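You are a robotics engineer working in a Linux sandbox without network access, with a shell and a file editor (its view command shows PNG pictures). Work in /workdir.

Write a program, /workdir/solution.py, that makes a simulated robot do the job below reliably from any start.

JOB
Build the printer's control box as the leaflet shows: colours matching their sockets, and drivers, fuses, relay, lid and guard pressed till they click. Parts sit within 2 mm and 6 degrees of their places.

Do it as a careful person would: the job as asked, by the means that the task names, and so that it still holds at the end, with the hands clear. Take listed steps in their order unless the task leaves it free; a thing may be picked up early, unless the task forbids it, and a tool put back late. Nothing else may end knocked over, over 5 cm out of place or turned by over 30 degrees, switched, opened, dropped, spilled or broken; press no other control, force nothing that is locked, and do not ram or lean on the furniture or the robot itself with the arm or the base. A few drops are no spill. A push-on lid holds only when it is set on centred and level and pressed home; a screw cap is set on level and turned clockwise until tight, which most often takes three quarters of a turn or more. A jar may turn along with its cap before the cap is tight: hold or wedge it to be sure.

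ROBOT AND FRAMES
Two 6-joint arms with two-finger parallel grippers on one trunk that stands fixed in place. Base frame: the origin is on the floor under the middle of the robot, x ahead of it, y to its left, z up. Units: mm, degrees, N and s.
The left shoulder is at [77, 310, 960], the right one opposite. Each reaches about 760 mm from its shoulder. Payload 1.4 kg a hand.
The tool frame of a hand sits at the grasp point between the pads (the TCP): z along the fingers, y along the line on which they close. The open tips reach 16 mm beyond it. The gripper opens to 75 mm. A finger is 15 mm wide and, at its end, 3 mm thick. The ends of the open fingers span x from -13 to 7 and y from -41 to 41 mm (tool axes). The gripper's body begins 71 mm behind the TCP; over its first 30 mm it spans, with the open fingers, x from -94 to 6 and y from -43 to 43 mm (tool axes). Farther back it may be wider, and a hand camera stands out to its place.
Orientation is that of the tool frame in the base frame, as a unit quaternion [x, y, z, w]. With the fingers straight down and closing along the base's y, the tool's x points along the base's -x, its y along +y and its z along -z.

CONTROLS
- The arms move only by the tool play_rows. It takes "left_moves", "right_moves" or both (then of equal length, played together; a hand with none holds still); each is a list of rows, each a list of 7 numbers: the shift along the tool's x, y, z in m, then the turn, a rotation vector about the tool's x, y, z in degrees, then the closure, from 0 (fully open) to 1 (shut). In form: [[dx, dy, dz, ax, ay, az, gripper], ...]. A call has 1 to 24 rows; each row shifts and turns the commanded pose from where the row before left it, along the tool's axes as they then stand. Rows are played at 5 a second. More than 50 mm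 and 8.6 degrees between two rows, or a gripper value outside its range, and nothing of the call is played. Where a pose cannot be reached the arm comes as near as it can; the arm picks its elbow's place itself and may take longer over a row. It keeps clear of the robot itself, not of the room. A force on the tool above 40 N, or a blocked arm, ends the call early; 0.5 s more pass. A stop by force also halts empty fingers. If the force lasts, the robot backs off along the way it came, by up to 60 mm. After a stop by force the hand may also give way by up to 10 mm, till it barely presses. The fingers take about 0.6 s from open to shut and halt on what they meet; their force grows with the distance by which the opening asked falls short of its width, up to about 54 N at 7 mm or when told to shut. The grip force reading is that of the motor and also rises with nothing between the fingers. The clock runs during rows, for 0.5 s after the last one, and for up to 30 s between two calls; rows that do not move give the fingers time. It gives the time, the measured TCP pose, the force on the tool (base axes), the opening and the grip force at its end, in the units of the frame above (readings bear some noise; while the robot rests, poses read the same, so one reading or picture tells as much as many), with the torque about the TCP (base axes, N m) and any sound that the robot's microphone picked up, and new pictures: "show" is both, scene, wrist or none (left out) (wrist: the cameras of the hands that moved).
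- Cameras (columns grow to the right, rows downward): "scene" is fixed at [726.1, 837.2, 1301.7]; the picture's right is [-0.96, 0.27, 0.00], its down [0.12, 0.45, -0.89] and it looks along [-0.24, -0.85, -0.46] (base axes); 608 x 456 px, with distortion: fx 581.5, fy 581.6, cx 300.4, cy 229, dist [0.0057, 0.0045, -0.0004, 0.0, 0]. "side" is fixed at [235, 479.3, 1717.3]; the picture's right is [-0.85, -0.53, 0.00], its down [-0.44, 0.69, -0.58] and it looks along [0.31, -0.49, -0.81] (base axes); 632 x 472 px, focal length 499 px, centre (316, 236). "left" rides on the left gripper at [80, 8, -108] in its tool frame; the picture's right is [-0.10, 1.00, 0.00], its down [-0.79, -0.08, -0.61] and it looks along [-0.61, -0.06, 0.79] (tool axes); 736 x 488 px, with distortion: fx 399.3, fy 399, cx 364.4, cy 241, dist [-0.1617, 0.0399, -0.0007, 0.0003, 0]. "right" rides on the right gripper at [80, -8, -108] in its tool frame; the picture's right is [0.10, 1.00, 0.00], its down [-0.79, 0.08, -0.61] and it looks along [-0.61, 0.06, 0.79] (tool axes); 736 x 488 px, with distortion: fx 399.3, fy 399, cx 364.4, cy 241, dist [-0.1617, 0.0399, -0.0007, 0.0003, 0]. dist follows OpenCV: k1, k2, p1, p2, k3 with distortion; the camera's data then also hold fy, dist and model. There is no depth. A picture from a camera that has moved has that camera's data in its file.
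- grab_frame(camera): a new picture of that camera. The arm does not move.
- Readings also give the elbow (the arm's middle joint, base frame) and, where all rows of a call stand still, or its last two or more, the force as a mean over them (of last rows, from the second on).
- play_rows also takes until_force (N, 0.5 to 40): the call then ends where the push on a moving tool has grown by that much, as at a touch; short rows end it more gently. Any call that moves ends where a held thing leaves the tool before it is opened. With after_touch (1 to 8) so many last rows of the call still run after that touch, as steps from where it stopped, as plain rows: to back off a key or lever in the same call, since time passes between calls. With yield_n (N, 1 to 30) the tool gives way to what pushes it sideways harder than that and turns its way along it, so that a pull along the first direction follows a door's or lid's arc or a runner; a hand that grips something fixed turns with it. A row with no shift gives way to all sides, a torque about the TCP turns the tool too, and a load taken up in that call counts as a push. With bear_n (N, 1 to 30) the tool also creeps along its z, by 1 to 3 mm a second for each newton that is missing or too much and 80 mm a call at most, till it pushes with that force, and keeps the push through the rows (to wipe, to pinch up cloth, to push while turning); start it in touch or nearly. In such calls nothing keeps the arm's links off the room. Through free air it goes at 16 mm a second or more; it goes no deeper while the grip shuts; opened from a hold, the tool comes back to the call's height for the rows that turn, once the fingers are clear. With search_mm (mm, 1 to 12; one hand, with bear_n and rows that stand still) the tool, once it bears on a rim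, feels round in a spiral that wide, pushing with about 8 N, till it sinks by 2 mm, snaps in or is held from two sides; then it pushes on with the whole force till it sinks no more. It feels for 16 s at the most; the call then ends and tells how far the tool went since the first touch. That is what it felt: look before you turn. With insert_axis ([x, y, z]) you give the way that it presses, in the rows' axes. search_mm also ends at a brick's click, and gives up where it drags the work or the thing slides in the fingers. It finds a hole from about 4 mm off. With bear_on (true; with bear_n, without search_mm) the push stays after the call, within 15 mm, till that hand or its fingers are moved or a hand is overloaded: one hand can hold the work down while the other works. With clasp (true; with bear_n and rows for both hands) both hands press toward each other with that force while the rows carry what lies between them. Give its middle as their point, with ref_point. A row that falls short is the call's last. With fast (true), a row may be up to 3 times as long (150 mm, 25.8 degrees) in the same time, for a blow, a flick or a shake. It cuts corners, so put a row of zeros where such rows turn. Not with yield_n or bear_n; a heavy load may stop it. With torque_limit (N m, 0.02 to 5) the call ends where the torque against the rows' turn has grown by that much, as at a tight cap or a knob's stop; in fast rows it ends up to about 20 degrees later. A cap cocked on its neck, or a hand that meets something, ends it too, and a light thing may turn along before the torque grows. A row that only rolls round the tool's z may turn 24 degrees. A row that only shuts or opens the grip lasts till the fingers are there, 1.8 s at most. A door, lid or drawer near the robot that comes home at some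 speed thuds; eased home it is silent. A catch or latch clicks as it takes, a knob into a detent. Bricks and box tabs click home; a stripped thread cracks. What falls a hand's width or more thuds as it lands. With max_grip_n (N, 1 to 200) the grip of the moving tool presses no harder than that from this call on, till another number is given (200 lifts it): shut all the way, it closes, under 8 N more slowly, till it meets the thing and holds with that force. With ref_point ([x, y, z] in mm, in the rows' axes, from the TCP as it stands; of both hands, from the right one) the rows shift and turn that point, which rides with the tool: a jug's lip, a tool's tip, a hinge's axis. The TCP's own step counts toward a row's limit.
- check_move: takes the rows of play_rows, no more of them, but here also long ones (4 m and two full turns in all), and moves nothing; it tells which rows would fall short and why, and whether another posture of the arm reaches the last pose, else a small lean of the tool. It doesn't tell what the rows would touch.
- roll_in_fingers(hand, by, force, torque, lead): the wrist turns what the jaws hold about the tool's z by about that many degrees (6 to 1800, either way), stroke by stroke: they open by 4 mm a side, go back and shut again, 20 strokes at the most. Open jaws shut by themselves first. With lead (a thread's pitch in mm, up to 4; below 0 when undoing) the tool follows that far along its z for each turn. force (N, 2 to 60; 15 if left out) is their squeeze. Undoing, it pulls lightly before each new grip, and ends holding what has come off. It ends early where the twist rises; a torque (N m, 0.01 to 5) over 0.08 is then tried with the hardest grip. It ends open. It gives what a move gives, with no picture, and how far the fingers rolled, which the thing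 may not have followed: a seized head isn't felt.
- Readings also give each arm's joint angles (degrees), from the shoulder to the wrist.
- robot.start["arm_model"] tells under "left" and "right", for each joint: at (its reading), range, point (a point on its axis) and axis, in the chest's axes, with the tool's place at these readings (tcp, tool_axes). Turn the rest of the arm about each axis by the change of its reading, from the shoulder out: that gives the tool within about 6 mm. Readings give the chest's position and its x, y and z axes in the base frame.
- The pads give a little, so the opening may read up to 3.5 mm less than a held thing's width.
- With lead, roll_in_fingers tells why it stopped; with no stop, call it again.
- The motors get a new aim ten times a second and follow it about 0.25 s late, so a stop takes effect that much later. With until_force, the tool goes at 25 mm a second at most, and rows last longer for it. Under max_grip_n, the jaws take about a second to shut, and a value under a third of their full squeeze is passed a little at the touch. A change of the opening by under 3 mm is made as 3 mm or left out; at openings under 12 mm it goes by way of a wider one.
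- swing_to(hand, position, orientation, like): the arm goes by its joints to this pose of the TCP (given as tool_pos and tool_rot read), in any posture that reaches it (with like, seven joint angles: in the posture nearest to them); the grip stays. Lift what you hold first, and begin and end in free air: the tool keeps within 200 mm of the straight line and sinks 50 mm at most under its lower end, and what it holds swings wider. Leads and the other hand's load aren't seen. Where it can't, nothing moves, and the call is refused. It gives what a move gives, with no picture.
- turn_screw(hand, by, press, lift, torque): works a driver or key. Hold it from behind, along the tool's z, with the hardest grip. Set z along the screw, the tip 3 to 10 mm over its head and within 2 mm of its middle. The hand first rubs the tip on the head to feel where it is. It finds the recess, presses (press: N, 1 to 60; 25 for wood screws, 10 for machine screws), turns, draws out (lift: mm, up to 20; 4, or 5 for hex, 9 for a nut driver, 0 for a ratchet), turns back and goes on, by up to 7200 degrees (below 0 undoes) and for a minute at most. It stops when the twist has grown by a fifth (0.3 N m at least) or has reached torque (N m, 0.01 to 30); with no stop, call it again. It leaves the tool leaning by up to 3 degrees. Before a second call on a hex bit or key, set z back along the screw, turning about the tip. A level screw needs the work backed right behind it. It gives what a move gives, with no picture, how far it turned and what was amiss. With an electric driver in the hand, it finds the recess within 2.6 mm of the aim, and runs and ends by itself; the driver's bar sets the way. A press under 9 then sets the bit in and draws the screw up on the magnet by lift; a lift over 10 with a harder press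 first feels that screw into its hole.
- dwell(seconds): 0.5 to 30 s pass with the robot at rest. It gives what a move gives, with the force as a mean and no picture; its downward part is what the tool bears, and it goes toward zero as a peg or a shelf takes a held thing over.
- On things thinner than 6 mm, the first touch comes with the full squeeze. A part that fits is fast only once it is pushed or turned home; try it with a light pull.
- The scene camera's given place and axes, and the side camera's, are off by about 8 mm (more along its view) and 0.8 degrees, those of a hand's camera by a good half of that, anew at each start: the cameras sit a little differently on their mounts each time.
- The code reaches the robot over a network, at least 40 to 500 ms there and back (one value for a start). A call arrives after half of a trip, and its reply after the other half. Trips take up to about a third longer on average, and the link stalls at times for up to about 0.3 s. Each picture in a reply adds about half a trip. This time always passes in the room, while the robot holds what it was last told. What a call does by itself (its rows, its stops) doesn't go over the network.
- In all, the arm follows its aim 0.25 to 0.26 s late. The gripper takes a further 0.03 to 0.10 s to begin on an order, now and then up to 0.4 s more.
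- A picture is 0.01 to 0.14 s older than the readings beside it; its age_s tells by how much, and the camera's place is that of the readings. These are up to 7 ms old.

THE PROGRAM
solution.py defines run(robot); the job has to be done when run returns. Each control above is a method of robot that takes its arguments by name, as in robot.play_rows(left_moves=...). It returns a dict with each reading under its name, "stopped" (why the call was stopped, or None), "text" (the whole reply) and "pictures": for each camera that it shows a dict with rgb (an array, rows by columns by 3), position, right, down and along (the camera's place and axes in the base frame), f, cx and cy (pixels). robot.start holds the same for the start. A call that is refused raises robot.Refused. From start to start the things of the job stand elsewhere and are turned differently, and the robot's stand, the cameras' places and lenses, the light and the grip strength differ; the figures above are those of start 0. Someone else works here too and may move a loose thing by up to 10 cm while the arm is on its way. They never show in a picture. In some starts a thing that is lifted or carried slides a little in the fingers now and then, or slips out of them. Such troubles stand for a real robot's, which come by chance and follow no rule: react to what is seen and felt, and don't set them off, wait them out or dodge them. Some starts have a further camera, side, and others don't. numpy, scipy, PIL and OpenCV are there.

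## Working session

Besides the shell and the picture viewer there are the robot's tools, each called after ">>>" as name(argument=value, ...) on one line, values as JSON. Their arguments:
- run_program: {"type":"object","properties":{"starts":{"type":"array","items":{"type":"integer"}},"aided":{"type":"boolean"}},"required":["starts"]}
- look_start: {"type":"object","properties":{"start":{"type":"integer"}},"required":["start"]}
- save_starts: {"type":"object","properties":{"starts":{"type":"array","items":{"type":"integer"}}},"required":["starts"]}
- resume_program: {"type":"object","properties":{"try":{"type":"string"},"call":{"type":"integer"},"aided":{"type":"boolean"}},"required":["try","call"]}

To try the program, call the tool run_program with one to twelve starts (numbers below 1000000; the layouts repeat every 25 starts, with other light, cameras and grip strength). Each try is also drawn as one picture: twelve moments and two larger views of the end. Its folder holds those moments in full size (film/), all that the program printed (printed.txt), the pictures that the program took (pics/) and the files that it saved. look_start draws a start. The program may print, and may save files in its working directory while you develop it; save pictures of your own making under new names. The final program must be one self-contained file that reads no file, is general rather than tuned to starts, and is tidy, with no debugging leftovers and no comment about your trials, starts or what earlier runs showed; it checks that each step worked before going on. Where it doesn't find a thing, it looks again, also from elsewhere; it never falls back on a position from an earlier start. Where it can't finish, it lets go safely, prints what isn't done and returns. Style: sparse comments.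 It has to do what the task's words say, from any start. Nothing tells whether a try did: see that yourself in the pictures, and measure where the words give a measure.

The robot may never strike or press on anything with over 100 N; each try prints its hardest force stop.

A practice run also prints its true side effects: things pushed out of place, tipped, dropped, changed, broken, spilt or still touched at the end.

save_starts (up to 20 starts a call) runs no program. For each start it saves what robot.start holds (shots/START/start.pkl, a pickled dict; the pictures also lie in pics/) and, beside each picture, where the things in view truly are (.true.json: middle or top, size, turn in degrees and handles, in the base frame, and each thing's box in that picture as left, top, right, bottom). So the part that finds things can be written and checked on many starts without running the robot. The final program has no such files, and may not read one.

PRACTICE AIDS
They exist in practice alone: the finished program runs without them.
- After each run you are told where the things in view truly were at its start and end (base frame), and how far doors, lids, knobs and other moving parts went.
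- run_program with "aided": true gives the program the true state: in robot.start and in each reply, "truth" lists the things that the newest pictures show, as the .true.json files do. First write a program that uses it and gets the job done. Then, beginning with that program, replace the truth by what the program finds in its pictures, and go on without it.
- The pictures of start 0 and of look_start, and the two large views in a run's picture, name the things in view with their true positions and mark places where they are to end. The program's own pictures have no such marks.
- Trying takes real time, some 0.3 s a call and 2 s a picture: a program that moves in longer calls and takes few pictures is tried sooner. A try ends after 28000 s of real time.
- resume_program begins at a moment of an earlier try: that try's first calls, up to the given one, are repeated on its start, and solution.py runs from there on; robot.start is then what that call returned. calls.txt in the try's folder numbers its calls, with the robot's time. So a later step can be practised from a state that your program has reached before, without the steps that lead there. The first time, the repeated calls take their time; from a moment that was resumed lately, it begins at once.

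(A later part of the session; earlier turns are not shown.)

```bash
cd /workdir && cat src/a_geom.py src/b_vision.py src/c_parts.py
```

```text
"""Builds the printer's control box with two soft arms.

The hand cameras fit edge models of the parts. One Kalman filter holds the parts' poses and the
errors of the arms' readings, so each part is lined up with its seat by sight before it is pressed.
Units: mm, degrees, N. Poses are 4 x 4 matrices; twists are (shift, rotation vector in rad).
"""
import copy
import functools
import itertools

import cv2
import numpy as np
from scipy.spatial import ConvexHull
from scipy.spatial.transform import Rotation


# ---------------------------------------------------------------- geometry

def spin(axis, degrees):
    """Rotation about x, y or z (0, 1, 2); takes arrays of angles too."""
    a = np.radians(degrees)
    i, j = (axis + 1) % 3, (axis + 2) % 3
    R = np.zeros(np.shape(a) + (3, 3))
    R[..., axis, axis] = 1
    R[..., i, i] = R[..., j, j] = np.cos(a)
    R[..., j, i] = np.sin(a)
    R[..., i, j] = -np.sin(a)
    return R


def pose(p=(0, 0, 0), R=np.eye(3)):
    T = np.zeros(np.broadcast_shapes(np.shape(p)[:-1], np.shape(R)[:-2]) + (4, 4))
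    T[..., :3, :3], T[..., :3, 3], T[..., 3, 3] = R, p, 1
    return T


def flat(x, y, z, yaw=0):
    return pose((x, y, z), spin(2, yaw))


def raised(T, height):
    return pose((0, 0, height)) @ T


def inv(T):
    R = np.swapaxes(T[..., :3, :3], -1, -2)
    return pose(-(R @ T[..., :3, 3:])[..., 0], R)


def xf(T, P):
    return np.asarray(P, float) @ np.swapaxes(T[..., :3, :3], -1, -2) + (
        T[..., None, :3, 3] if np.ndim(P) > 1 else T[..., :3, 3])


def rot(v):
    return Rotation.from_rotvec(v).as_matrix()


def rotvec(R):
    return Rotation.from_matrix(R).as_rotvec()


def twist(v):
    return pose(v[:3], rot(v[3:]))


def untwist(T):
    return np.concatenate([T[..., :3, 3], rotvec(T[..., :3, :3])], -1)


def adjoint(T):
    R = T[:3, :3]
    return np.block([[R, np.cross(T[:3, 3], R.T).T], [0 * R, R]])


def unit(v):
    return v / (np.linalg.norm(v, axis=-1, keepdims=True) + 1e-12)


def wrap(a, period=360):
    return (a + period / 2) % period - period / 2


def heading(T):
    return np.degrees(np.arctan2(T[1, 0] - T[0, 1], T[0, 0] + T[1, 1]))


def angle(T):
    return np.degrees(np.arccos(np.clip((np.trace(T[:3, :3]) - 1) / 2, -1, 1)))


def spread(mm, degrees):
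    return np.diag(np.r_[np.ones(3) * mm, np.ones(3) * np.radians(degrees)] ** 2)


def between(A, B, share):
    share = np.asarray(share, float)[..., None]
    turn = rotvec(A[:3, :3].T @ B[:3, :3])
    return pose(A[:3, 3] + share * (B[:3, 3] - A[:3, 3]), A[:3, :3] @ rot(share * turn))


DOWN = np.diag([-1., 1, -1])
UP = np.array([0., 0, 1])


def aim(yaw, tilt):
    """Tool axes with the fingers down, leaning forward (away from the camera) by tilt."""
    return spin(2, yaw) @ spin(1, -np.asarray(tilt, float)) @ DOWN


class Kinematics:
    """Closed-form model: a vertical joint, three pitch joints, then yaw and roll."""

    def __init__(self, start, hand):
        model, used = start['arm_model'][hand], [0, 1, 3, 4, 5, 6]
        chest = pose(start['chest position'], np.array(start['chest axes'], float).T)
        P = xf(chest, np.array(model['point'])[used])
        A = unit(np.array(model['axis'])[used] @ chest[:3, :3].T)
        T = chest @ pose(model['tcp'], Rotation.from_matrix(np.array(model['tool_axes']).T).as_matrix())
        self.q0, self.limits = np.array(model['at'], float)[used], np.array(model['range'], float)[used]
        self.base = P[0]
        centre = P[5] + A[5] * ((P[4] - P[5]) @ A[5])
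        self.wrist = xf(inv(T), centre)
        azimuth, pitch = self.split(T)[:2]
        plane = (np.vstack([P, centre]) - self.base) @ spin(2, azimuth)
        c = plane[:, 0] + 1j * plane[:, 2]
        self.shoulder, self.links = c[1], (abs(c[2] - c[1]), abs(c[3] - c[2]))
        self.stub = (c[6] - c[3]) * np.exp(1j * np.radians(pitch))
        M = spin(2, azimuth) @ spin(1, pitch)
        self.signs = np.sign([A[0, 2], *(A[1:4] @ M[:, 1]), A[4] @ M[:, 0], -A[5] @ T[:3, 2]])
        self.zero = self.q0 - self.signs * self.angles(T)

    def split(self, T):
        w = xf(T, self.wrist) - self.base
        azimuth = np.degrees(np.arctan2(w[..., 1], w[..., 0]))
        R = spin(2, -azimuth) @ T[..., :3, :3] @ DOWN
        pitch, yaw, roll = np.degrees([np.arctan2(R[..., 0, 2], R[..., 2, 2]),
                                       np.arcsin(np.clip(-R[..., 1, 2], -1, 1)),
                                       np.arctan2(R[..., 1, 0], R[..., 1, 1])])
        return azimuth, pitch, yaw, roll, np.hypot(w[..., 0], w[..., 1]) + 1j * w[..., 2]

    def angles(self, T, straightest=1):
        azimuth, pitch, yaw, roll, w = self.split(T)
        c = w - self.stub * np.exp(-1j * np.radians(pitch)) - self.shoulder
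        a, b = self.links
        d = np.clip(np.abs(c), abs(a - b) + 1, abs(a + b * np.exp(1j * np.radians(straightest))))
        upper = -np.degrees(np.angle(c) + np.arccos((a * a + d * d - b * b) / (2 * a * d)))
        fore = -np.degrees(np.angle(c) - np.arccos((b * b + d * d - a * a) / (2 * b * d)))
        return np.stack([azimuth, upper, fore - upper, pitch - fore, yaw, roll], -1)

    def joints(self, T, straightest=1):
        """Joint angles for tool poses; a pose that needs a straighter elbow is drawn toward the shoulder."""
        return self.zero + self.signs * self.angles(T, straightest)

    def chain(self, q):
        a = (q - self.zero) * self.signs
        pitch = np.cumsum(a[..., 1:4], -1)
        return a, pitch[..., 2], np.exp(-1j * np.radians(pitch)) * [*self.links, self.stub]

    def tool(self, q):
        a, pitch, links = self.chain(q)
        w = self.shoulder + links.sum(-1)
        Z = spin(2, a[..., 0])
        R = Z @ spin(1, pitch) @ spin(0, a[..., 4]) @ spin(2, a[..., 5]) @ DOWN
        return pose(self.base + Z[..., 0] * w.real[..., None] + UP * w.imag[..., None] - R @ self.wrist, R)

    def jacobian(self, q):
        """Twist of the tool, in its own axes, for a degree of each joint."""
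        return untwist(inv(self.tool(q)) @ self.tool(q + .01 * np.eye(6))).T * 100

    def slack(self, q):
        """About how many degrees are left to a joint's end, to a stretched elbow or to the trunk."""
        ends = np.minimum(q - self.limits[:, 0] - [0, 0, 24, 0, 20, 0], self.limits[:, 1] - q - [0, 0, 16, 0, 0, 0])
        ahead = xf(self.tool(q), [(0, 0, 0), (80, 0, -108)])[..., 0] - self.base[0] - [185, 98]
        return np.minimum(ends.min(-1), ahead.min(-1) / 2)
# ---------------------------------------------------------------- edge models and pictures

GREEN, RED, YELLOW, BLUE = (20, 85, 35), (190, 40, 40), (215, 185, 50), (30, 75, 185)
ORANGE, RUST, GOLD, STEEL = (225, 100, 30), (120, 45, 10), (200, 170, 100), (170, 165, 160)
WHITE, SHADE, BLACK, DARK, SLATE = (185, 180, 170), (70, 68, 62), (25, 25, 25), (5, 5, 5), (100, 100, 150)
GREY = (115, 115, 110)


class View:
    """A picture with its distortion taken out."""
    maps = {}

    def __init__(self, picture):
        h, w = picture['rgb'].shape[:2]
        dist = np.array(picture.get('dist', np.zeros(5)), float)
        pad = np.array((64, 32) if dist[0] < -.05 else (0, 0))
        self.f = f = float(picture['f'])
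        self.c = pad + [picture['cx'], picture['cy']]
        self.size = (int(w + 2 * pad[0]), int(h + 2 * pad[1]))
        key = (f, *self.c, *self.size, *dist)
        if key not in self.maps:
            K = np.array([[f, 0, picture['cx'] - .5], [0, picture.get('fy', f), picture['cy'] - .5], [0, 0, 1]])
            N = np.array([[f, 0, self.c[0]], [0, f, self.c[1]], [0, 0, 1]])
            x, y = cv2.initUndistortRectifyMap(K, dist, None, N, self.size, cv2.CV_32FC1)
            self.maps[key] = x, y, (x > 2) & (x < w - 3) & (y > 2) & (y < h - 3)
        x, y, self.valid = self.maps[key]
        self.image = cv2.remap(picture['rgb'].astype(np.float32), x, y, cv2.INTER_CUBIC,
                               borderMode=cv2.BORDER_REPLICATE)
        self.soft = cv2.GaussianBlur(self.image, (0, 0), .6)
        axes = np.c_[picture['right'], picture['down'], picture['along']]
        self.given = pose(picture['position'], Rotation.from_matrix(axes).as_matrix())
        self.slopes = {}

    def even(self):
        """The picture with light and shade divided out, in which faint tints stand out."""
        view, image = copy.copy(self), cv2.GaussianBlur(self.image, (0, 0), 1.2)
        view.image = view.soft = 500 * chroma(image) / (image.mean(2, keepdims=True) + 10)
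        view.slopes = {}
        return view

    def pixel(self, P):
        return P[..., :2] / np.maximum(P[..., 2:], 1) * self.f + self.c

    def ray(self, uv):
        uv = (np.asarray(uv, float) - self.c) / self.f
        return unit(np.concatenate([uv, np.ones(uv.shape[:-1] + (1,))], -1))

    def colours(self, uv):
        grid = np.float32(uv if uv.ndim == 3 else uv[:, None])
        found = cv2.remap(self.soft, grid[..., 0], grid[..., 1], cv2.INTER_CUBIC, borderMode=cv2.BORDER_REPLICATE)
        return found.reshape(uv.shape[:-1] + (3,))

    def shows(self, P):
        i = np.rint(np.clip(self.pixel(P), -1, self.size)).astype(int)
        inside = (P[..., 2] > 20) & (i >= 0).all(-1) & (i < self.size).all(-1)
        return inside & self.valid[i[..., 1] % self.size[1], i[..., 0] % self.size[0]]

    def slope(self, blur):
        if blur not in self.slopes:
            image = cv2.GaussianBlur(self.image, (0, 0), .9 * blur)
            gain = self.valid[..., None] * np.float32(blur / 2)
            self.slopes[blur] = [cv2.Sobel(image, -1, *order, ksize=1) * gain for order in ((1, 0), (0, 1))]
        return self.slopes[blur]


def rect(x, y, a, b, r=0):
    corners = np.array([[1, 1], [-1, 1], [-1, -1], [1, -1]]) * [a / 2 - r, b / 2 - r] + [x, y]
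    if not r:
        return corners
    t = np.radians(np.add.outer(90 * np.arange(4), [0, 45, 90])).ravel()
    return np.repeat(corners, 3, 0) + r * np.c_[np.cos(t), np.sin(t)]


def disc(x, y, r, n=12):
    t = np.arange(n) * 2 * np.pi / n
    return np.c_[np.cos(t), np.sin(t)] * r * 2 / (1 + np.cos(np.pi / n)) + [x, y]


def prism(outline, z0, z1, colour, weight=1):
    return np.vstack([np.c_[outline, np.full(len(outline), z)] for z in (z0, z1)]), colour, weight


def peg(x, y, r, z0, z1, colour):
    shank = prism(disc(x, y, r, 8), z0, z1 - r, colour)[0]
    return np.vstack([shank, np.c_[disc(x, y, r / 3, 8), np.full(8, z1)]]), colour, 1


def mark(outline, z, colour, layer=1, weight=1):
    return prism(outline, z - .01, z + .004 * layer, colour, weight)


class Model:
    """Convex solids (corners, colour, weight of the edges) with points along their edges."""

    def __init__(self, solids, step=1.5, outline_only=False):
        self.solids, self.planes, self.mates, points = solids, [], [], []
        for k, (corners, colour, weight) in enumerate(solids):
            hull = ConvexHull(corners)
            self.planes.append(hull.equations[np.unique(hull.equations.round(6), axis=0, return_index=True)[1]])
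            thin = np.ptp(corners, axis=0).min() < .1
            for i, near in enumerate(hull.neighbors if weight else ()):
                for side, j in enumerate(near):
                    m, n = hull.equations[[i, j], :3]
                    if j < i or m @ n > .9999 or thin and max(m[2], n[2]) < .9:
                        continue
                    a, b = corners[np.delete(hull.simplices[i], side)]
                    length = np.linalg.norm(b - a)
                    count = max(1, round(length / step))
                    rounded = outline_only or m @ n > .5
                    points += [np.r_[a + (b - a) * (t + .5) / count, (b - a) / length, m, n, k, rounded,
                                     weight * min(1, length / count / step)] for t in range(count) if length > .5]
        points = np.reshape(points, (-1, 15))
        self.P, self.tangent, self.face_a, self.face_b = np.split(points[:, :12], 4, 1)
        self.owner, self.rounded, self.weight = points[:, 12].astype(int), points[:, 13] > 0, points[:, 14]
        self.colours = np.array([s[1] for s in solids] + [GREY], float)
        self.middles = np.array([s[0].mean(0) for s in solids])
        self.radii = np.array([np.linalg.norm(s[0] - s[0].mean(0), axis=1).max() for s in solids])
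        corners = np.vstack([s[0] for s in solids])
        self.corners = corners[ConvexHull(corners).vertices]
        self.centre, self.half = (corners.min(0) + corners.max(0)) / 2, np.ptp(corners, axis=0) / 2

    def cast(self, T, rays):
        """First hits of the camera's rays with the model at T: range, solid and face normal."""
        eye, rays = inv(T)[:3, 3], rays @ T[:3, :3]
        far, who, normal = np.full(len(rays), 1e9), np.full(len(rays), -1), np.zeros(rays.shape)
        m = self.middles - eye
        near = (rays @ m.T) ** 2 > (m * m).sum(1) - self.radii ** 2
        for k in np.flatnonzero(near.any(0)):
            i, planes = np.flatnonzero(near[:, k]), self.planes[k]
            rate = rays[i] @ planes[:, :3].T + 1e-12
            t = -(planes[:, :3] @ eye + planes[:, 3]) / rate
            entry = np.where(rate < 0, t, -1e9)
            first = entry.max(1)
            hit = (first < np.where(rate > 0, t, 1e9).min(1)) & (first < far[i]) & (first > 0)
            far[i[hit]], who[i[hit]], normal[i[hit]] = first[hit], k, planes[entry.argmax(1)[hit], :3]
        return far, who, normal

    def hits(self, T, rays, others):
        """As cast, with the colours; other things, and mates that move along with it, count as solid -2."""
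        far, who, normal = self.cast(T, rays)
        colour = self.colours[who]
        for model, place in [*others, *((model, T @ place) for model, place in self.mates)]:
            far2, who2, _ = model.cast(place, rays)
            front = far2 < far
            far[front], who[front], colour[front] = far2[front], -2, model.colours[who2[front]]
        return far, who, normal, colour

    def edges(self, view, T, others=()):
        """The edge points that show with the model at T in the camera's frame."""
        sight = self.P - inv(T)[:3, 3]
        a, b = (sight * self.face_a).sum(1) < 0, (sight * self.face_b).sum(1) < 0
        C = xf(T, self.P)
        i = np.flatnonzero(np.where(self.rounded, a != b, a | b) & (self.weight > 0) & view.shows(C))
        C, along = C[i], self.tangent[i] @ T[:3, :3].T
        side = np.cross(unit(C), along)
        length = np.linalg.norm(side, axis=1)
        side = unit(side) * .2
        hit = self.hits(T, unit(np.vstack([C + side, C - side])), others)
        far, who, normal, colour = (np.stack(np.split(x, 2)) for x in hit)
        far -= np.linalg.norm(C, axis=1)
        mine = who == self.owner[i]
        same = (colour[0] == colour[1]).all(1) & (who >= 0).all(0)
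        ok = (mine & (np.abs(far) < 2.5)).any(0) & ~(~mine & (far < -1)).any(0) & (length > .3)
        ok &= ~(same & ((normal[0] * normal[1]).sum(1) > .9) & (np.abs(far[0] - far[1]) < 2.5))
        found = dict(i=i, P=self.P[i], n=unit(side[:, :2]), step=colour[0] - colour[1], known=(who != -1).all(0),
                     w=self.weight[i] * length * np.where(same, .5, 1))
        return {k: v[ok] for k, v in found.items()}

    def surface(self, view, T, others=(), n=26):
        """A grid over the model's patch of the picture: seen colours, the model's colours and solids."""
        uv = view.pixel(xf(T, self.corners))
        low, high = np.maximum(uv.min(0) - 3, 0), np.minimum(uv.max(0) + 3, view.size)
        uv = np.stack(np.meshgrid(*np.linspace(low, high, n).T), -1).reshape(-1, 2)
        rays = view.ray(uv)
        _, who, _, colour = self.hits(T, rays, others)
        return view.colours(uv), colour, np.where(view.shows(rays * 100), who, -2)


def chroma(colour):
    return colour - colour.mean(-1, keepdims=True)


def likeness(seen, colour):
    """From 0 to 1, how far seen colours have the hue of a strong colour, in shade or in glare."""
    c, least = chroma(seen), .27 if colour == YELLOW else .15
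    same_hue = np.clip((unit(c) @ unit(chroma(np.array(colour, float))) - .85) / .08, 0, 1)
    return same_hue * np.clip((np.linalg.norm(c, axis=-1) / (seen.max(-1) + 15) - least) / .15, 0, 1)


def agreement(view, model, T, others, hues=(BLUE, RED, YELLOW, GREEN, ORANGE)):
    """From 0 to 1, how well the model's strong colours cover those in the picture."""
    seen, colour, who = model.surface(view, T, others, 40)
    shares = []
    for hue in set(hues) & {solid[1] for solid in model.solids}:
        a, b = likeness(seen, hue)[who > -2], (colour == hue).all(1)[who > -2]
        shares.append((np.minimum(a, b).sum() + 3) / (np.maximum(a, b).sum() + 3))
    return np.mean(shares) if shares else 1.


def response(slope, edges):
    """How well colour slopes (points, samples, 3) suit the colour steps of the edge points."""
    step = edges['step']
    light, hue = step.mean(1), chroma(step)
    size = np.sqrt((slope * slope).sum(2))
    coloured = np.minimum(size, np.maximum(np.einsum('nsc,nc->ns', slope, unit(hue)), 0) * 2.5)
    shaded = np.maximum(slope.sum(2) * np.sign(light)[:, None], 0) * .57
    return np.where((np.linalg.norm(hue, axis=1) > 35)[:, None], coloured,
                    np.where(((np.abs(light) > 45) & edges['known'])[:, None], shaded, size))


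def find_edges(view, edges, uv, reach):
    """Where each edge truly lies, within reach pixels across it, and how clear it is."""
    s = np.arange(-reach - 1.5, reach + 1.6, .5)
    profile = view.colours(uv[:, None] + edges['n'][:, None] * s[:, None])
    r = response(profile[:, 2:] - profile[:, :-2], edges)
    s, m = s[2:-2], r[:, 1:-1]
    merit = ((m >= r[:, :-2]) & (m > r[:, 2:])) * m / (m + 15) * np.exp(-(s / reach) ** 2)
    k, j = np.arange(len(uv)), merit.argmax(1)
    a, b, c = r[k, j], r[k, j + 1], r[k, j + 2]
    shift = s[j] + np.clip(.25 * (a - c) / np.minimum(a - 2 * b + c, -1e-6), -.25, .25)
    light = profile.mean(2)
    before, after = light[k, j], light[k, j + 4]
    shift += .25 * (after - before) / (after + before + 10)  # blur in linear light widens what is bright
    return uv + edges['n'] * shift[:, None], (merit[k, j] > 0) * b * b / (b * b + 64)


class Fit:
    """A model's pose in the camera's frame, refined from a guess; prior is the information about centre."""

    def __init__(self, view, model, guess, centre, prior, others=(), reaches=(4, 2.5, 1.5)):
        self.T, self.H, self.score, self.seen, self.edges = guess, np.zeros((6, 6)), 0., 0., None
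        for k, reach in enumerate(reaches):
            if k in (0, len(reaches) - 1) or reach > 3:
                e = model.edges(view, self.T, others)
            if len(e['i']) < 15:
                return
            goal, clear = find_edges(view, e, view.pixel(xf(self.T, e['P'])), reach)
            for width in (.6, .4, .3, .3):
                C = xf(self.T, e['P'])
                miss = ((goal - view.pixel(C)) * e['n']).sum(1)
                w = e['w'] * clear / (1 + (miss / (reach * width)) ** 2) ** 2
                g = (np.c_[e['n'], -(e['n'] * C[:, :2]).sum(1) / C[:, 2]] * (view.f / C[:, 2:])) @ self.T[:3, :3]
                J = np.c_[g, np.cross(e['P'], g)]
                H = 2 * (J * w[:, None]).T @ J
                pull = 2 * J.T @ (w * miss) - prior @ untwist(inv(centre) @ self.T)
                self.T = self.T @ twist(np.linalg.solve(H + prior, pull))
        good = clear * np.exp(-.5 * (miss / .6) ** 2)
        self.H, self.seen, self.score = H, e['w'].sum(), good @ e['w'] / e['w'].sum()
        self.edges = dict(e, good=good, miss=miss, J=J, used=w)
        offset = untwist(inv(centre) @ self.T)
        self.surprise = offset @ prior @ offset


def sweep(view, model, T, span, others=(), blur=1):
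    """The best sideways shift of the model within span pixels: score and pose."""
    e = model.edges(view, T, others)
    if len(e['i']) < 15:
        return 0., T
    pick = np.linspace(0, len(e['i']) - 1, min(160, len(e['i']))).astype(int)
    e = {k: v[pick] for k, v in e.items()}
    steps = np.arange(-(span // blur), span // blur + 1) * blur
    shifts = np.stack(np.meshgrid(steps, steps), -1).reshape(-1, 2).astype(int)
    uv = np.rint(view.pixel(xf(T, e['P']))).astype(int)
    x, y = (np.clip(uv[:, k, None] + shifts[:, k], 0, view.size[k] - 1) for k in (0, 1))
    gx, gy = (g.reshape(-1, 3).take(y * view.size[0] + x, 0) for g in view.slope(blur))
    nx, ny = np.float32(e['n']).T[:, :, None, None]
    across = gy * nx - gx * ny
    r = np.maximum(response(gx * nx + gy * ny, e) - np.sqrt((across * across).sum(2)), 0)
    scores = e['w'] @ (r / (r + 6)) / e['w'].sum()
    middle = xf(T, e['P'].mean(0))
    moved = view.ray(view.pixel(middle) + shifts[scores.argmax()])
    return scores.max(), pose(R=rot(np.cross(unit(middle), moved))) @ T
# ---------------------------------------------------------------- the parts, z up from their lowest point

PEGS = ((-49.5, -35.5), (49.5, -35.5), (-49.5, 35.5), (49.5, 4))
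PINS = tuple(itertools.product((-16, 16), repeat=2))
DRIVER_SOCKETS = ((-36, 21), (-12, 21), (12, 21), (36, 21))
FUSE_SOCKETS = {'red fuse': (-38, -20), 'yellow fuse': (-20, -20)}
RELAY_SOCKET = (32, -20)
SOCKET_TOP = 9.1


def board_model():
    def strip(x, y, length, colour):
        return [prism(rect(x, y, 4.65, length), 1.6, SOCKET_TOP, colour, .5 if colour == BLACK else 1),
                mark(rect(x, y, 1.5, length - 3.1), SOCKET_TOP, DARK)]

    solids = [prism(rect(0, 0, 109.55, 81.6, 2), 0, 1.6, GREEN), prism(rect(2, -9, 20, 12.9), 1.6, 21.3, DARK, .5),
              prism(rect(2, -28, 12, 12), 1.6, 2.9, BLACK), prism(rect(50.8, -20, 6.7, 12), 1.6, 6.4, STEEL)]
    solids += [prism(disc(-50, y, 2.9), 1.6, 8.6, STEEL, .3) for y in (6, -4)]
    for x, y in PEGS:
        solids += [mark(disc(x, y, 3.95), 1.6, GOLD), mark(disc(x, y, 2.3), 1.6, DARK, 2)]
    for x, y in DRIVER_SOCKETS:
        solids += strip(x - 6.35, y, 22, RED) + strip(x + 6.35, y, 22, BLACK)
    for (x, y), colour in zip(FUSE_SOCKETS.values(), (RED, YELLOW)):
        solids += strip(x, y, 18.5, colour)
    for dx in (-5, 5):
        solids += strip(RELAY_SOCKET[0] + dx, RELAY_SOCKET[1], 16.5, BLUE)
    return Model(solids, 2)


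def case_model():
    solids, outer = [prism(rect(0, 0, 123.6, 95.7, .6), 2.7, 6.5, BLUE)], rect(0, 0, 123.8, 95.9, 3)
    for s in (1, -1):
        solids += [prism(s * outer[:6], 6.5, 22, BLUE), prism(rect(s * 60.4, 0, 3, 89.9), 6.5, 22, BLUE)]
    for x, y in PEGS:
        solids += [prism(disc(x, y, 3.9), 6.5, 11.2, BLUE), peg(x, y, 1.85, 11.2, 18.3, BLUE)]
    return Model(solids, 2)


def driver_model():
    solids = [prism(rect(0, 0, 15.2, 20.3), 8.6, 10.4, WHITE), mark(rect(-6.75, 0, 1.7, 19), 10.4, RED),
              prism(rect(0, 0, 11.95, 12.85), 10.4, 12.4, BLUE)]
    for x, colour in ((-6.35, RED), (6.35, BLACK)):
        solids += [prism(rect(x, 0, 2.5, 20.3), 6.15, 8.6, colour), prism(rect(x, 0, .1, 18.4), 0, 6.15, GREY, 0)]
    return Model(solids + [prism(rect(x, 0, 1.15, 12.85), 12.4, 22.1, BLUE) for x in (-5.4, -1.8, 1.8, 5.4)], 1.2)


def fuse_model(colour):
    return Model([prism(rect(0, 0, 6.3, 18.75), 16.9, 19.5, colour), prism(rect(0, 0, 4.25, 18.75), 6.65, 16.9, colour),
                  prism(rect(0, 0, .6, 14), 0, 6.65, BLACK, 0)], 1.2)


def relay_model():
    blades = [prism(rect(x, y, .8, 4), 0, 6.5, GREY) for x in (-5.1, 5.1) for y in (-4.1, 4.1)]
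    return Model([prism(rect(0, 0, 15.15, 19), 6.5, 22.5, BLUE)] + blades, 1.2)


def lid_model():
    return Model([prism(rect(0, 0, 124, 96, 2.5), 5, 29, ORANGE), prism(rect(0, 0, 52, 52, 3.5), 29, 38.9, ORANGE),
                  prism(rect(0, 0, 117, 89), 0, 5, ORANGE, 0), mark(disc(0, 0, 18, 24), 38.9, RUST)]
                 + [peg(x, y, 1.4, 38.9, 55.5, STEEL) for x, y in PINS], 2)


def fan_model():
    return Model([prism(rect(0, 0, 40, 40, 2.6), .3, 10, BLACK), mark(disc(0, 0, 18.7, 24), 10, DARK, 1, .5),
                  mark(disc(0, 0, 7.6, 24), 10, (130, 130, 130), 2)]
                 + [mark(disc(x, y, 1.8, 10), 10, DARK) for x, y in PINS], 1.6)


def guard_model():
    rings = ((18, SHADE), (12.5, WHITE), (10.5, SHADE), (5, WHITE))
    return Model([prism(rect(0, 0, 40, 40, 2.6), .3, 8.7, WHITE), mark(rect(0, 0, 38, 2), 8.7, WHITE, 5),
                  mark(rect(0, 0, 2, 38), 8.7, WHITE, 6)]
                 + [mark(disc(0, 0, r, 24), 8.7, colour, k + 1) for k, (r, colour) in enumerate(rings)]
                 + [mark(disc(x, y, 1.75, 10), 8.7, SHADE) for x, y in PINS], 1.6)


def tray_model():
    rims = [rect(0, s * 97.5, 330, 5) for s in (1, -1)] + [rect(s * 162.5, 0, 5, 190) for s in (1, -1)]
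    model = Model([prism(rect(0, 0, 329, 199), 0, 4, SLATE, 0)] + [prism(rim, 0, 9, SLATE) for rim in rims], 4, True)
    model.weight *= (np.abs(model.P[:, :2]) > [164.9, 99.9]).any(1) & (np.abs(model.P[:, :2]) < [155, 90]).any(1)
    return model


def finger_solids(side, opening, pad):
    """One finger in the tool's frame, grown by pad."""
    def section(z, front, back, thick):
        return [(front + pad, -pad, z), (front + pad, thick + pad, z), (back - pad, -pad, z), (back - pad, 2.8 + pad, z)]

    tip, kink = section(16 + pad, 5, -4.9, 2.8), section(-10.2, 4.5, -32.7, 7.9)
    root = section(-45, 4.5, -88, 22.4) + section(-32, 4.5, -60, 17) + (section(-64, 4.5, -88, 24) if pad else [])
    return [((np.array(P) + [0, opening / 2, 0]) * [1, side, 1], BLACK, 0 if pad else 1) for P in (tip + kink, kink + root)]


def finger_outline(opening):
    model = Model(finger_solids(1, opening, 0) + finger_solids(-1, opening, 0), outline_only=True)
    model.weight *= (model.P[:, 2] > -4) | (model.P[:, 2] > -40) & (model.P[:, 0] > 3)
    return model


def hand_model(opening):
    return Model(finger_solids(1, opening, .7) + finger_solids(-1, opening, .7)
                 + [prism(rect(-43, 0, 102, opening + 70), -130, -57, BLACK, 0)])


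def hand_points():
    """Points on the lower side of a hand, and the way that each goes as it opens."""
    edge = np.array([(4.5, 24, -45), (4.5, 8, -10), (5, 2.8, 16), (-5, 2.8, 16), (-32.7, 2.8, -10.2), (-60, 6, -27),
                     (-88, 24, -33)])
    edge = np.vstack([np.linspace(a, b, n) for a, b, n in zip(edge, edge[1:], (6, 8, 4, 12, 7, 5))])
    finger = np.vstack([edge, edge * [1, 0, 1]])
    body = np.mgrid[-94:8:7j, -55:55:7j, -57:-57:1j].reshape(3, -1).T
    camera = np.mgrid[-17:17:3j, -26:26:5j, -17:17:2j].reshape(3, -1).T @ spin(1, 37.6) + [80, 0, -108]
    sides = np.repeat([.5, -.5, 0], [len(finger), len(finger), len(body) + len(camera)])
    return np.vstack([finger, finger * [1, -1, 1], body, camera]), np.outer(sides, [0, 1, 0])
```

```bash
cd /workdir && cat src/d_world.py src/f_find.py
```

```text
# ---------------------------------------------------------------- where everything is

TABLE, TRAY = 750., 754.
PINCH = np.array([-1., 0, 12])  # the spot between the pads that holds a part


class Thing:
    """T is the pose in the parent's frame: the room (None), an arm's camera or another thing.

    It looks the same after 1 / turns of a turn. Grips are (point, yaw of the hand, width, extra cost).
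    They may be raised by lift for room. least is the score that a fit needs when the thing is searched for.
    """

    def __init__(self, name, model, colour=None, turns=1, grips=(), least=.53, lift=2):
        self.name, self.model, self.colour, self.turns = name, model, colour, turns
        self.grips, self.least, self.lift = grips, least, lift
        self.T = self.parent = self.slot = self.base = self.seat = self.depth = self.clicks = self.plan = None
        self.lean, self.span = np.eye(4), 4

    def goes_on(self, base, seat, depth, clicks=True):
        """Its place on another thing, and how far above that it first touches."""
        self.base, self.seat, self.depth, self.clicks = base, seat, depth, clicks
        return self


class World:
    """A Kalman filter over the things' poses and each arm's errors.

    An arm's errors are four terms a joint (offset, gain, curve and a local wander), the play of the
    first joint and the camera's seat on its mount.
    """
    WANDER = np.array([.15, .1, .1, .12, .12, .12])
    ERRORS = np.r_[np.full(6, 2.5), np.full(6, 1.5), np.full(6, .6), WANDER, .1, 4, 4, 8, np.full(3, .006)]

    def __init__(self, arms, things):
        self.arms, self.things, size = arms, things, 0
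        for item in (*arms, *things):
            count = len(self.ERRORS) if item in arms else 6
            item.slot, size = np.arange(size, size + count), size + count
        self.x, self.P = np.zeros(size), np.zeros((size, size))
        for arm in arms:
            arm.world, arm.seen_at = self, arm.q
            self.P[arm.slot, arm.slot] = self.ERRORS ** 2
            self.x[arm.slot[24]] = .2

    @staticmethod
    def terms(arm, q):
        u = np.radians(q - [15, 55, 70, 50, 90, 0])
        one = np.ones_like(u)
        return np.concatenate([t[..., None] * np.eye(6) for t in (one, u, u * u, one)]
                              + [(one * np.eye(6)[0] * -arm.lash)[..., None]], -1)

    def error(self, arm, q):
        """True joint angles less their readings."""
        return self.terms(arm, q) @ self.x[arm.slot[:25]]

    def locate(self, item, camera=True):
        """Pose in the room, and its twist about the room's origin for a change of the state."""
        G = np.zeros((6, len(self.x)))
        if item is None:
            return np.eye(4), G
        if item in self.arms:
            q = item.q + self.error(item, item.q)
            T = item.kin.tool(q)
            G[:, item.slot[:25]] = adjoint(T) @ item.kin.jacobian(q) @ self.terms(item, item.q)
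            if camera:
                T = T @ item.mount @ twist(self.x[item.slot[25:]])
                G[:, item.slot[25:]] = adjoint(T)
            return T, G
        base, G = self.locate(item.parent)
        G[:, item.slot] += adjoint(base @ pose(item.T[:3, 3]))
        return base @ item.T, G

    def where(self, item):
        """The pose of a thing or of an arm's tool."""
        return self.locate(item, False)[0]

    def relative(self, arm, item):
        """Pose in the arm's camera, its twist for a change of the state, and that twist's covariance."""
        (C, Gc), (T, G) = self.locate(arm), self.locate(item, False)
        J = adjoint(inv(T)) @ (G - Gc)
        return inv(C) @ T, J, J @ self.P @ J.T + spread(.01, .005)

    def bottom(self, thing):
        """The lowest thing of its stack."""
        while thing.parent in self.things:
            thing = thing.parent
        return thing

    def known(self, thing):
        return self.bottom(thing).T is not None

    def stack(self, thing):
        return [t for t in self.things if self.bottom(t) is self.bottom(thing)]

    def put(self, thing, T, mm=(15, 15, .3), degrees=(.3, .3, 10), parent=None):
        thing.T, thing.parent = T, parent
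        self.P[thing.slot], self.P[:, thing.slot] = 0, 0
        self.loosen(thing, mm, degrees, np.eye(3))

    def loosen(self, thing, mm, degrees, axes=None, about=None):
        """Let a thing have moved along and round these axes of its parent (the room's if left out)."""
        if axes is None:
            axes = self.locate(thing.parent)[0][:3, :3].T
        A = adjoint(pose(np.zeros(3) if about is None else about - thing.T[:3, 3], axes))
        self.P[np.ix_(thing.slot, thing.slot)] += A @ spread(np.array(mm), np.array(degrees)) @ A.T

    def attach(self, thing, parent):
        (T, G), (base, Gb) = self.locate(thing), self.locate(parent)
        thing.T, thing.parent = inv(base) @ T, parent
        A = np.eye(len(self.x))
        A[thing.slot] = adjoint(inv(base @ pose(thing.T[:3, 3]))) @ (G - Gb)
        self.P = A @ self.P @ A.T

    def age(self, arm):
        """The wander is forgotten as the joints move on."""
        keep = np.exp(-np.abs(arm.q - arm.seen_at) / [1.5, 8, 8, 8, 8, 8] - .02)
        i, arm.seen_at = arm.slot[18:24], arm.q
        self.x[i] *= keep
        self.P[i] *= keep[:, None]
        self.P[:, i] *= keep
        self.P[i, i] += self.WANDER ** 2 * (1 - keep ** 2)
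        self.P[arm.slot[:6], arm.slot[:6]] += .05 ** 2 * (1 - keep)

    def strain(self, arm, force):
        """Under a load the joints give by more than they read."""
        i = arm.slot[18:24]
        self.P[i, i] += (force * np.array([.01, .02, .02, .03, .03, .02])) ** 2

    def learn(self, arm, item, fit):
        T, J, S = self.relative(arm, item)
        sight = np.r_[T[:3, 3] @ T[:3, :3], 0, 0, 0]
        size = 60 if item is arm else item.model.half.max()
        floor = spread(.03, 8 / size) + np.outer(sight, sight) * (.12 / size) ** 2 + S * .04 ** 2
        if item is not arm and item.colour == SLATE:
            floor += spread(np.array([1, 1, 4]), np.array([1, 1, .3]))
        damp = np.linalg.inv(np.eye(6) + fit.H @ floor)
        H, prior = damp @ fit.H, np.linalg.inv(S)
        after = np.linalg.inv(H + prior)
        gain = self.P @ J.T @ prior
        step = gain @ after @ damp @ (fit.H + prior) @ untwist(inv(T) @ fit.T)
        self.P -= gain @ (S - after) @ gain.T
        self.P = (self.P + self.P.T) / 2
        for a in self.arms:
            self.x[a.slot] += step[a.slot]
        for thing in self.things:
            if thing.T is not None:
                d = step[thing.slot]
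                thing.T = pose(thing.T[:3, 3] + d[:3], rot(d[3:]) @ thing.T[:3, :3])

    def screens(self, arm, but=()):
        """What may hide a thing, in the camera's frame."""
        back = inv(self.locate(arm)[0])
        return ([(a.shape(), back @ self.where(a)) for a in self.arms]
                + [(t.model, back @ self.where(t)) for t in self.things
                   if t not in but and self.known(t) and t.colour != SLATE])

    def match(self, view, model, T, S, others, slack=5):
        """The best fit of a model about T, searched as widely as the covariance S asks."""
        prior = np.linalg.inv(S)
        e = model.edges(view, T, others)
        if len(e['i']) < 15:
            return None
        P = e['P'][::max(1, len(e['P']) // 60)]
        flow = (view.pixel(xf(T @ np.array([twist(v) for v in 1e-4 * np.eye(6)]), P)) - view.pixel(xf(T, P))) * 1e4
        mean = flow.mean(1)
        shift = np.sqrt(np.linalg.eigvalsh(mean.T @ S @ mean)[-1])
        flow = (flow - mean[:, None]).reshape(6, -1)
        root = np.linalg.cholesky(S)
        power, modes = np.linalg.eigh(root.T @ (flow @ flow.T / len(P)) @ root)
        warp, modes = np.sqrt(np.maximum(power, 1e-9)), root @ modes
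        fit = Fit(view, model, T, T, prior, others)
        if max(shift, warp[-1]) < 1.5 and fit.score > .5:
            return fit
        span = int(min(3 * shift, 90)) + slack
        for blur in range(1 + span // 25, 6):
            counts = (1.2 * warp / blur + .3).astype(int)
            if np.prod(2 * counts + 1) <= 36 or blur == 5:
                break
        grid = np.array(list(itertools.product(*(np.arange(-n, n + 1) * 2 * blur / w for n, w in zip(counts, warp)))))
        grid = grid[np.argsort((grid ** 2).sum(1))[:36]]
        tries = sorted((sweep(view, model, T @ twist(modes @ g), span, others, blur) for g in grid), key=lambda t: -t[0])
        reaches = (4 * blur, 2.5 * blur, 4, 2.5, 1.5)[2 * (blur == 1):]
        fits = [fit] + [Fit(view, model, guess, T, prior, others, reaches) for _, guess in tries[:3]]
        return max(fits, key=lambda f: f.score * min(1, f.seen / max(g.seen for g in fits) / .8)
                   - .002 * f.surprise if f.seen else -9)

    def unsettle(self, thing, much):
        """Allow for a slide in the fingers or a push; with much over 1, for a tilt as well."""
        thing = self.bottom(thing)
        if thing.parent in self.arms:
            tool = inv(self.locate(thing.parent)[0]) @ self.where(thing.parent)
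            self.loosen(thing, np.array([2, .3, 2]) * much, np.array([.8, 3, .8]) * much, tool[:3, :3], xf(tool, PINCH))
        else:
            level = much if much > 1 else 0
            self.loosen(thing, (2 * much, 2 * much, level), (level, level, 2 * much))

    def track(self, arm, view, thing, widen=True):
        """Fit a thing where it is expected. True if it is there, False if not, None if it is out of sight."""
        stack, model = self.stack(thing), copy.copy(thing.model)
        model.mates = [(t.model, inv(self.where(thing)) @ self.where(t)) for t in stack if t is not thing]
        others, before, found = self.screens(arm, stack), self.P, []
        least = (.48 if thing.colour in (None, SLATE) else .4) + .07 * (not widen)
        view = view.even if thing.colour == SLATE else view
        for much in (0, 1, 3) if widen else (0,):
            self.P = before.copy()
            self.unsettle(thing, much)
            T, _, S = self.relative(arm, thing)
            fit = self.match(view, model, T, S, others)
            if fit is None or fit.seen < min(1.6 * model.half.max(), 60):
                break
            off_colour = fit.score < .6 and agreement(view, model, fit.T, others, {thing.colour} - {SLATE}) < .45
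            score = fit.score - .005 * max(0, fit.surprise - 20) - .18 * off_colour
            found.append((score - .3 * much / np.sqrt(min(fit.seen, 150)), score - .02 * much, fit, self.P))
            if found[-1][0] > .56 or much and found[0][0] > max(found[-1][0], least + .03):
                break
        self.P = before
        if not found:
            return None
        _, score, fit, P = max(found, key=lambda f: f[0])
        if score < least:
            return False
        self.P = P
        self.learn(arm, thing, fit)
        return True

    def calibrate(self, arm, view):
        """Find the camera's seat from the outline of the fingers."""
        T, _, S = self.relative(arm, arm)
        fit = self.match(view, finger_outline(arm.width), T, S, ())
        if fit is None or fit.score < .5:
            return False
        self.learn(arm, arm, fit)
        return True


class Terrain:
    """A height map of the known things; beyond the trays low clutter is assumed."""
    CORNER, SHAPE = np.array([0, -900]), (1800, 900)

    def __init__(self, world, trays, without=()):
        self.height = np.full(self.SHAPE, TABLE + 30, np.float32)
        things = [(t, world.where(t)) for t in world.things if world.known(t)]
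        clear = np.vstack([xf(T, t.model.corners * 1.1) for t, T in things if t in trays] + [np.empty((0, 3))])
        if len(clear):
            self.paint(np.vstack([clear, clear * [0, 1, 1]]), TABLE)
        for t, T in things:
            if t.parent is None and t not in trays:
                self.paint(disc(*xf(T, t.model.centre)[:2], np.linalg.norm(t.model.half[:2]) + 45), TABLE)
        solids = [xf(T, s[0]) for t, T in things if t not in without and world.bottom(t).parent is None
                  for s in t.model.solids]
        for P in sorted(solids, key=lambda P: P[:, 2].max()):
            self.paint(P, P[:, 2].max())
        self.height = cv2.dilate(self.height, np.ones((3, 3), np.uint8))

    def paint(self, P, z):
        cv2.fillConvexPoly(self.height, cv2.convexHull(np.int32(np.rint(P[:, :2] - self.CORNER))), float(z))

    def under(self, P):
        i = np.clip(np.rint(np.nan_to_num(P[..., :2]) - self.CORNER), 0, np.array(self.SHAPE[::-1]) - 1).astype(int)
        return self.height[i[..., 1], i[..., 0]]

    def room(self, T, points):
        """The least height of these points over the map, for each pose."""
        P = xf(T, points)
        return (P[..., 2] - self.under(P)).min(-1)
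# ---------------------------------------------------------------- finding things

def resting_turns(model):
    """Rotations at which a thing lies still: on its feet and, if it is small, on any broad face of its hull."""
    if model.half.max() > 15:
        return [np.eye(3)]
    planes = np.unique(ConvexHull(model.corners).equations.round(3), axis=0)
    heights = planes[:, :3] @ model.centre + planes[:, 3]
    feet = model.centre - planes[:, :3] * heights[:, None]
    steady = (feet @ planes[:, :3].T + planes[:, 3] < .02).all(1)
    return [Rotation.align_vectors(-UP, n)[0].as_matrix() for n in planes[steady, :3]]


def apart(thing, A, B):
    """The angle between two poses of a thing, given its symmetry."""
    return min(angle(inv(A) @ B @ flat(0, 0, 0, k * 360 / thing.turns)) for k in range(thing.turns))


class Finder:
    AREA = np.stack(np.mgrid[200:720, -720:680], -1).astype(np.float32)

    def __init__(self, world, trays):
        self.world, self.trays = world, trays

    def floor(self, point):
        """The height of the table or tray under a point."""
        on = any((np.abs(xf(inv(self.world.where(t)), point)[:2]) < t.model.half[:2]).all()
                 for t in self.trays if t.T is not None)
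        return TRAY if on else TABLE

    def lay(self, model, point, R):
        """The pose of a model that rests at this turn with its middle over the point."""
        low = ((model.corners - model.centre) @ R[2]).min()
        return pose(np.r_[point[:2], self.floor(point) - low] - R @ model.centre, R)

    def settle(self, thing, T, mm=3, degrees=3):
        """Expect a thing near T, tipped onto its nearest face."""
        normal = max((R[2] for R in resting_turns(thing.model)), key=lambda n: n @ T[2, :3])
        R = Rotation.align_vectors(UP, T[:3, :3] @ normal)[0].as_matrix() @ T[:3, :3]
        unsure = 3 if any(t.T is None for t in self.trays) else .4
        level = 2 if thing.model.half.max() < 15 else .3
        self.world.put(thing, self.lay(thing.model, xf(T, thing.model.centre), R), (mm, mm, unsure), (level, level, degrees))

    def unhidden(self, arm, view):
        """Which pixels show neither a hand nor a known thing."""
        mask = view.valid.astype(np.uint8)
        for model, T in self.world.screens(arm):
            for corners, _, _ in model.solids:
                P = xf(T, corners)
                if P[:, 2].min() > 10:
                    cv2.fillConvexPoly(mask, cv2.convexHull(np.int32(view.pixel(P))), 0)
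        return cv2.erode(mask, np.ones((9, 9), np.uint8))

    def from_above(self, arm, view, z, step=1):
        """The picture laid out on a level plane: its points, their colours and which of them show."""
        points = np.insert(self.AREA[::step, ::step], 2, z, 2)
        P = xf(inv(self.world.locate(arm)[0]), points)
        uv = np.float32(view.pixel(P))
        shown = cv2.remap(self.unhidden(arm, view), uv[..., 0], uv[..., 1], cv2.INTER_NEAREST) > 0
        return points, view.colours(uv), shown & (P[..., 2] > 20)

    def find_tray(self, arm, view, tray):
        """Look for a rectangle of the tray's size that is less yellow than the table."""
        points, colours, shown = self.from_above(arm, view.even, TABLE + 6, 2)
        tint = cv2.GaussianBlur(colours[..., 2], (0, 0), 1.5)
        slope = np.stack(np.gradient(tint))
        size = np.linalg.norm(slope, axis=0)
        slope *= shown * size / (size ** 2 + 4) * (size < 25)
        for other in self.trays:
            if other.T is not None:
                slope *= (np.abs(xf(inv(self.world.where(other)), points)[..., :2]) > other.model.half[:2] + 15).any(-1)
        best = 0, None
        for yaw in np.arange(0, 180, 2.5):
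            box = np.zeros((220, 220), np.float32)
            cv2.fillConvexPoly(box, np.int32(rect(0, 0, 165, 100) @ spin(2, yaw)[1::-1, :2].T + 110.5), 1)
            score = sum(cv2.filter2D(s, -1, k, borderType=cv2.BORDER_CONSTANT) for s, k in zip(slope, np.gradient(box)))
            if score.max() / 530 > best[0]:
                best = score.max() / 530, flat(*points.reshape(-1, 3)[score.argmax(), :2], TABLE, yaw)
        if best[0] > .45:
            self.world.put(tray, best[1], (8, 8, .3), (.2, .2, 2))
            if self.world.track(arm, view, tray, False):
                return True
            tray.T = None
        return False

    def spots(self, arm, view, thing):
        """Points on the table at which the picture may show the thing, the likeliest first."""
        top = max(self.world.stack(thing), key=lambda t: (t.colour == ORANGE, t.colour == GREEN, t is thing))
        points = self.blobs(arm, view, top.colour, top.model.half) if top.colour else self.patterns(arm, view, top.model)
        front = min((self.world.where(t)[0, 3] - 150 for t in self.trays if t.T is not None), default=200)
        return [p for p in points if front < p[0] < 700 and abs(p[1]) < 680]

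    def blobs(self, arm, view, colour, half):
        mask = (likeness(view.soft, colour) > .5) * self.unhidden(arm, view)
        mask = cv2.morphologyEx(mask, cv2.MORPH_CLOSE, np.ones((5, 5), np.uint8))
        stats, centres = (a[1:] for a in cv2.connectedComponentsWithStats(mask)[2:])
        C, rays = self.world.locate(arm)[0], view.ray(centres)
        ranges = (C[2, 3] - TRAY - half[2]) / np.maximum(-rays @ C[2, :3], .05)
        points = xf(C, rays * ranges[:, None])
        share = stats[:, 4] * (ranges / view.f) ** 2 * rays[:, 2] ** 3 / (4 * np.sort(half)[1:].prod())
        ok = (share > .12) & (share < 1.7)
        return points[ok][np.argsort(np.abs(np.log(share[ok] / .7)))]

    def patterns(self, arm, view, model):
        points, colours, shown = self.from_above(arm, view, TRAY - 1 + 2 * model.half[2])
        light, score = np.sqrt(np.maximum(colours.mean(2), 0)), -1
        rays = unit(np.insert(np.stack(np.mgrid[-24:25, -24:25], -1).reshape(-1, 2), 2, -2000, 1))
        for yaw in range(0, 90, 15):
            pattern = model.hits(flat(0, 0, -2000 - 2 * model.half[2], yaw), rays, ())[3].mean(1).reshape(49, 49)
            pattern = cv2.GaussianBlur(np.sqrt(pattern, dtype=np.float32), (0, 0), 1)
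            score = np.maximum(score, cv2.matchTemplate(light, pattern, cv2.TM_CCOEFF_NORMED))
        score = np.pad(score, 24) * shown
        peaks = (score == cv2.dilate(score, np.ones((41, 41), np.uint8))) & (score > .58)
        return points[peaks][np.argsort(-score[peaks])][:3] - UP * model.half[2]

    def identify(self, arm, view, thing, point):
        """Put a thing, with all that sits on it, at the resting pose that best explains the picture about a point.

        Returns by how much that pose leads other turns of it, or None if none fits.
        """
        world, stack = self.world, self.world.stack(thing)
        C, others, thing.T = world.locate(arm)[0], world.screens(arm, stack), np.eye(4)
        model = thing.model if len(stack) == 1 else Model(
            [(xf(world.where(t), P), colour, weight) for t in stack for P, colour, weight in t.model.solids], 2)
        radius = view.f * np.linalg.norm(model.half) / np.linalg.norm(point - C[:3, 3])
        blur, step = 1 + int(radius / 50), 15 if radius < 40 else 10 if model.half[0] < 30 else 5
        turns = []
        for R, yaw in itertools.product(resting_turns(thing.model), np.arange(0, 360, step)):
            if all(apart(thing, pose(R=spin(2, yaw) @ R), pose(R=S)) > 2 for S in turns if thing.turns > 1):
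                turns.append(spin(2, yaw) @ R)
        tries = [sweep(view, model, inv(C) @ self.lay(model, point, R), int(radius / 2) + 8, others, blur) for R in turns]
        fits = []
        for k in sorted(range(len(tries)), key=lambda k: -tries[k][0])[:12]:
            self.settle(thing, pose(xf(C @ tries[k][1], model.centre) - turns[k] @ model.centre, turns[k]), 15, 10)
            T, _, S = world.relative(arm, thing)
            fit = Fit(view, model, tries[k][1], T, np.linalg.inv(S), others, (5 * blur, 3 * blur, 4, 2.5, 1.5))
            if fit.seen:
                fit.colours, fit.start = agreement(view, model, fit.T, others), thing.T
                fit.merit = (fit.score - .3) * fit.seen + 60 * fit.colours - .5 * fit.surprise
                fits.append(fit)
        thing.T = None
        best = self.best = max(fits, key=lambda f: f.merit, default=None)
        least = thing.least if len(stack) == 1 else .41
        if best is None or best.score < least or best.colours < .5 or best.seen < 2.5 * model.half.max():
            return None
        self.settle(thing, best.start, 15, 10)
        world.learn(arm, thing, best)
        return best.merit - max((f.merit for f in fits if apart(thing, f.T, best.T) > 30), default=0)
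```

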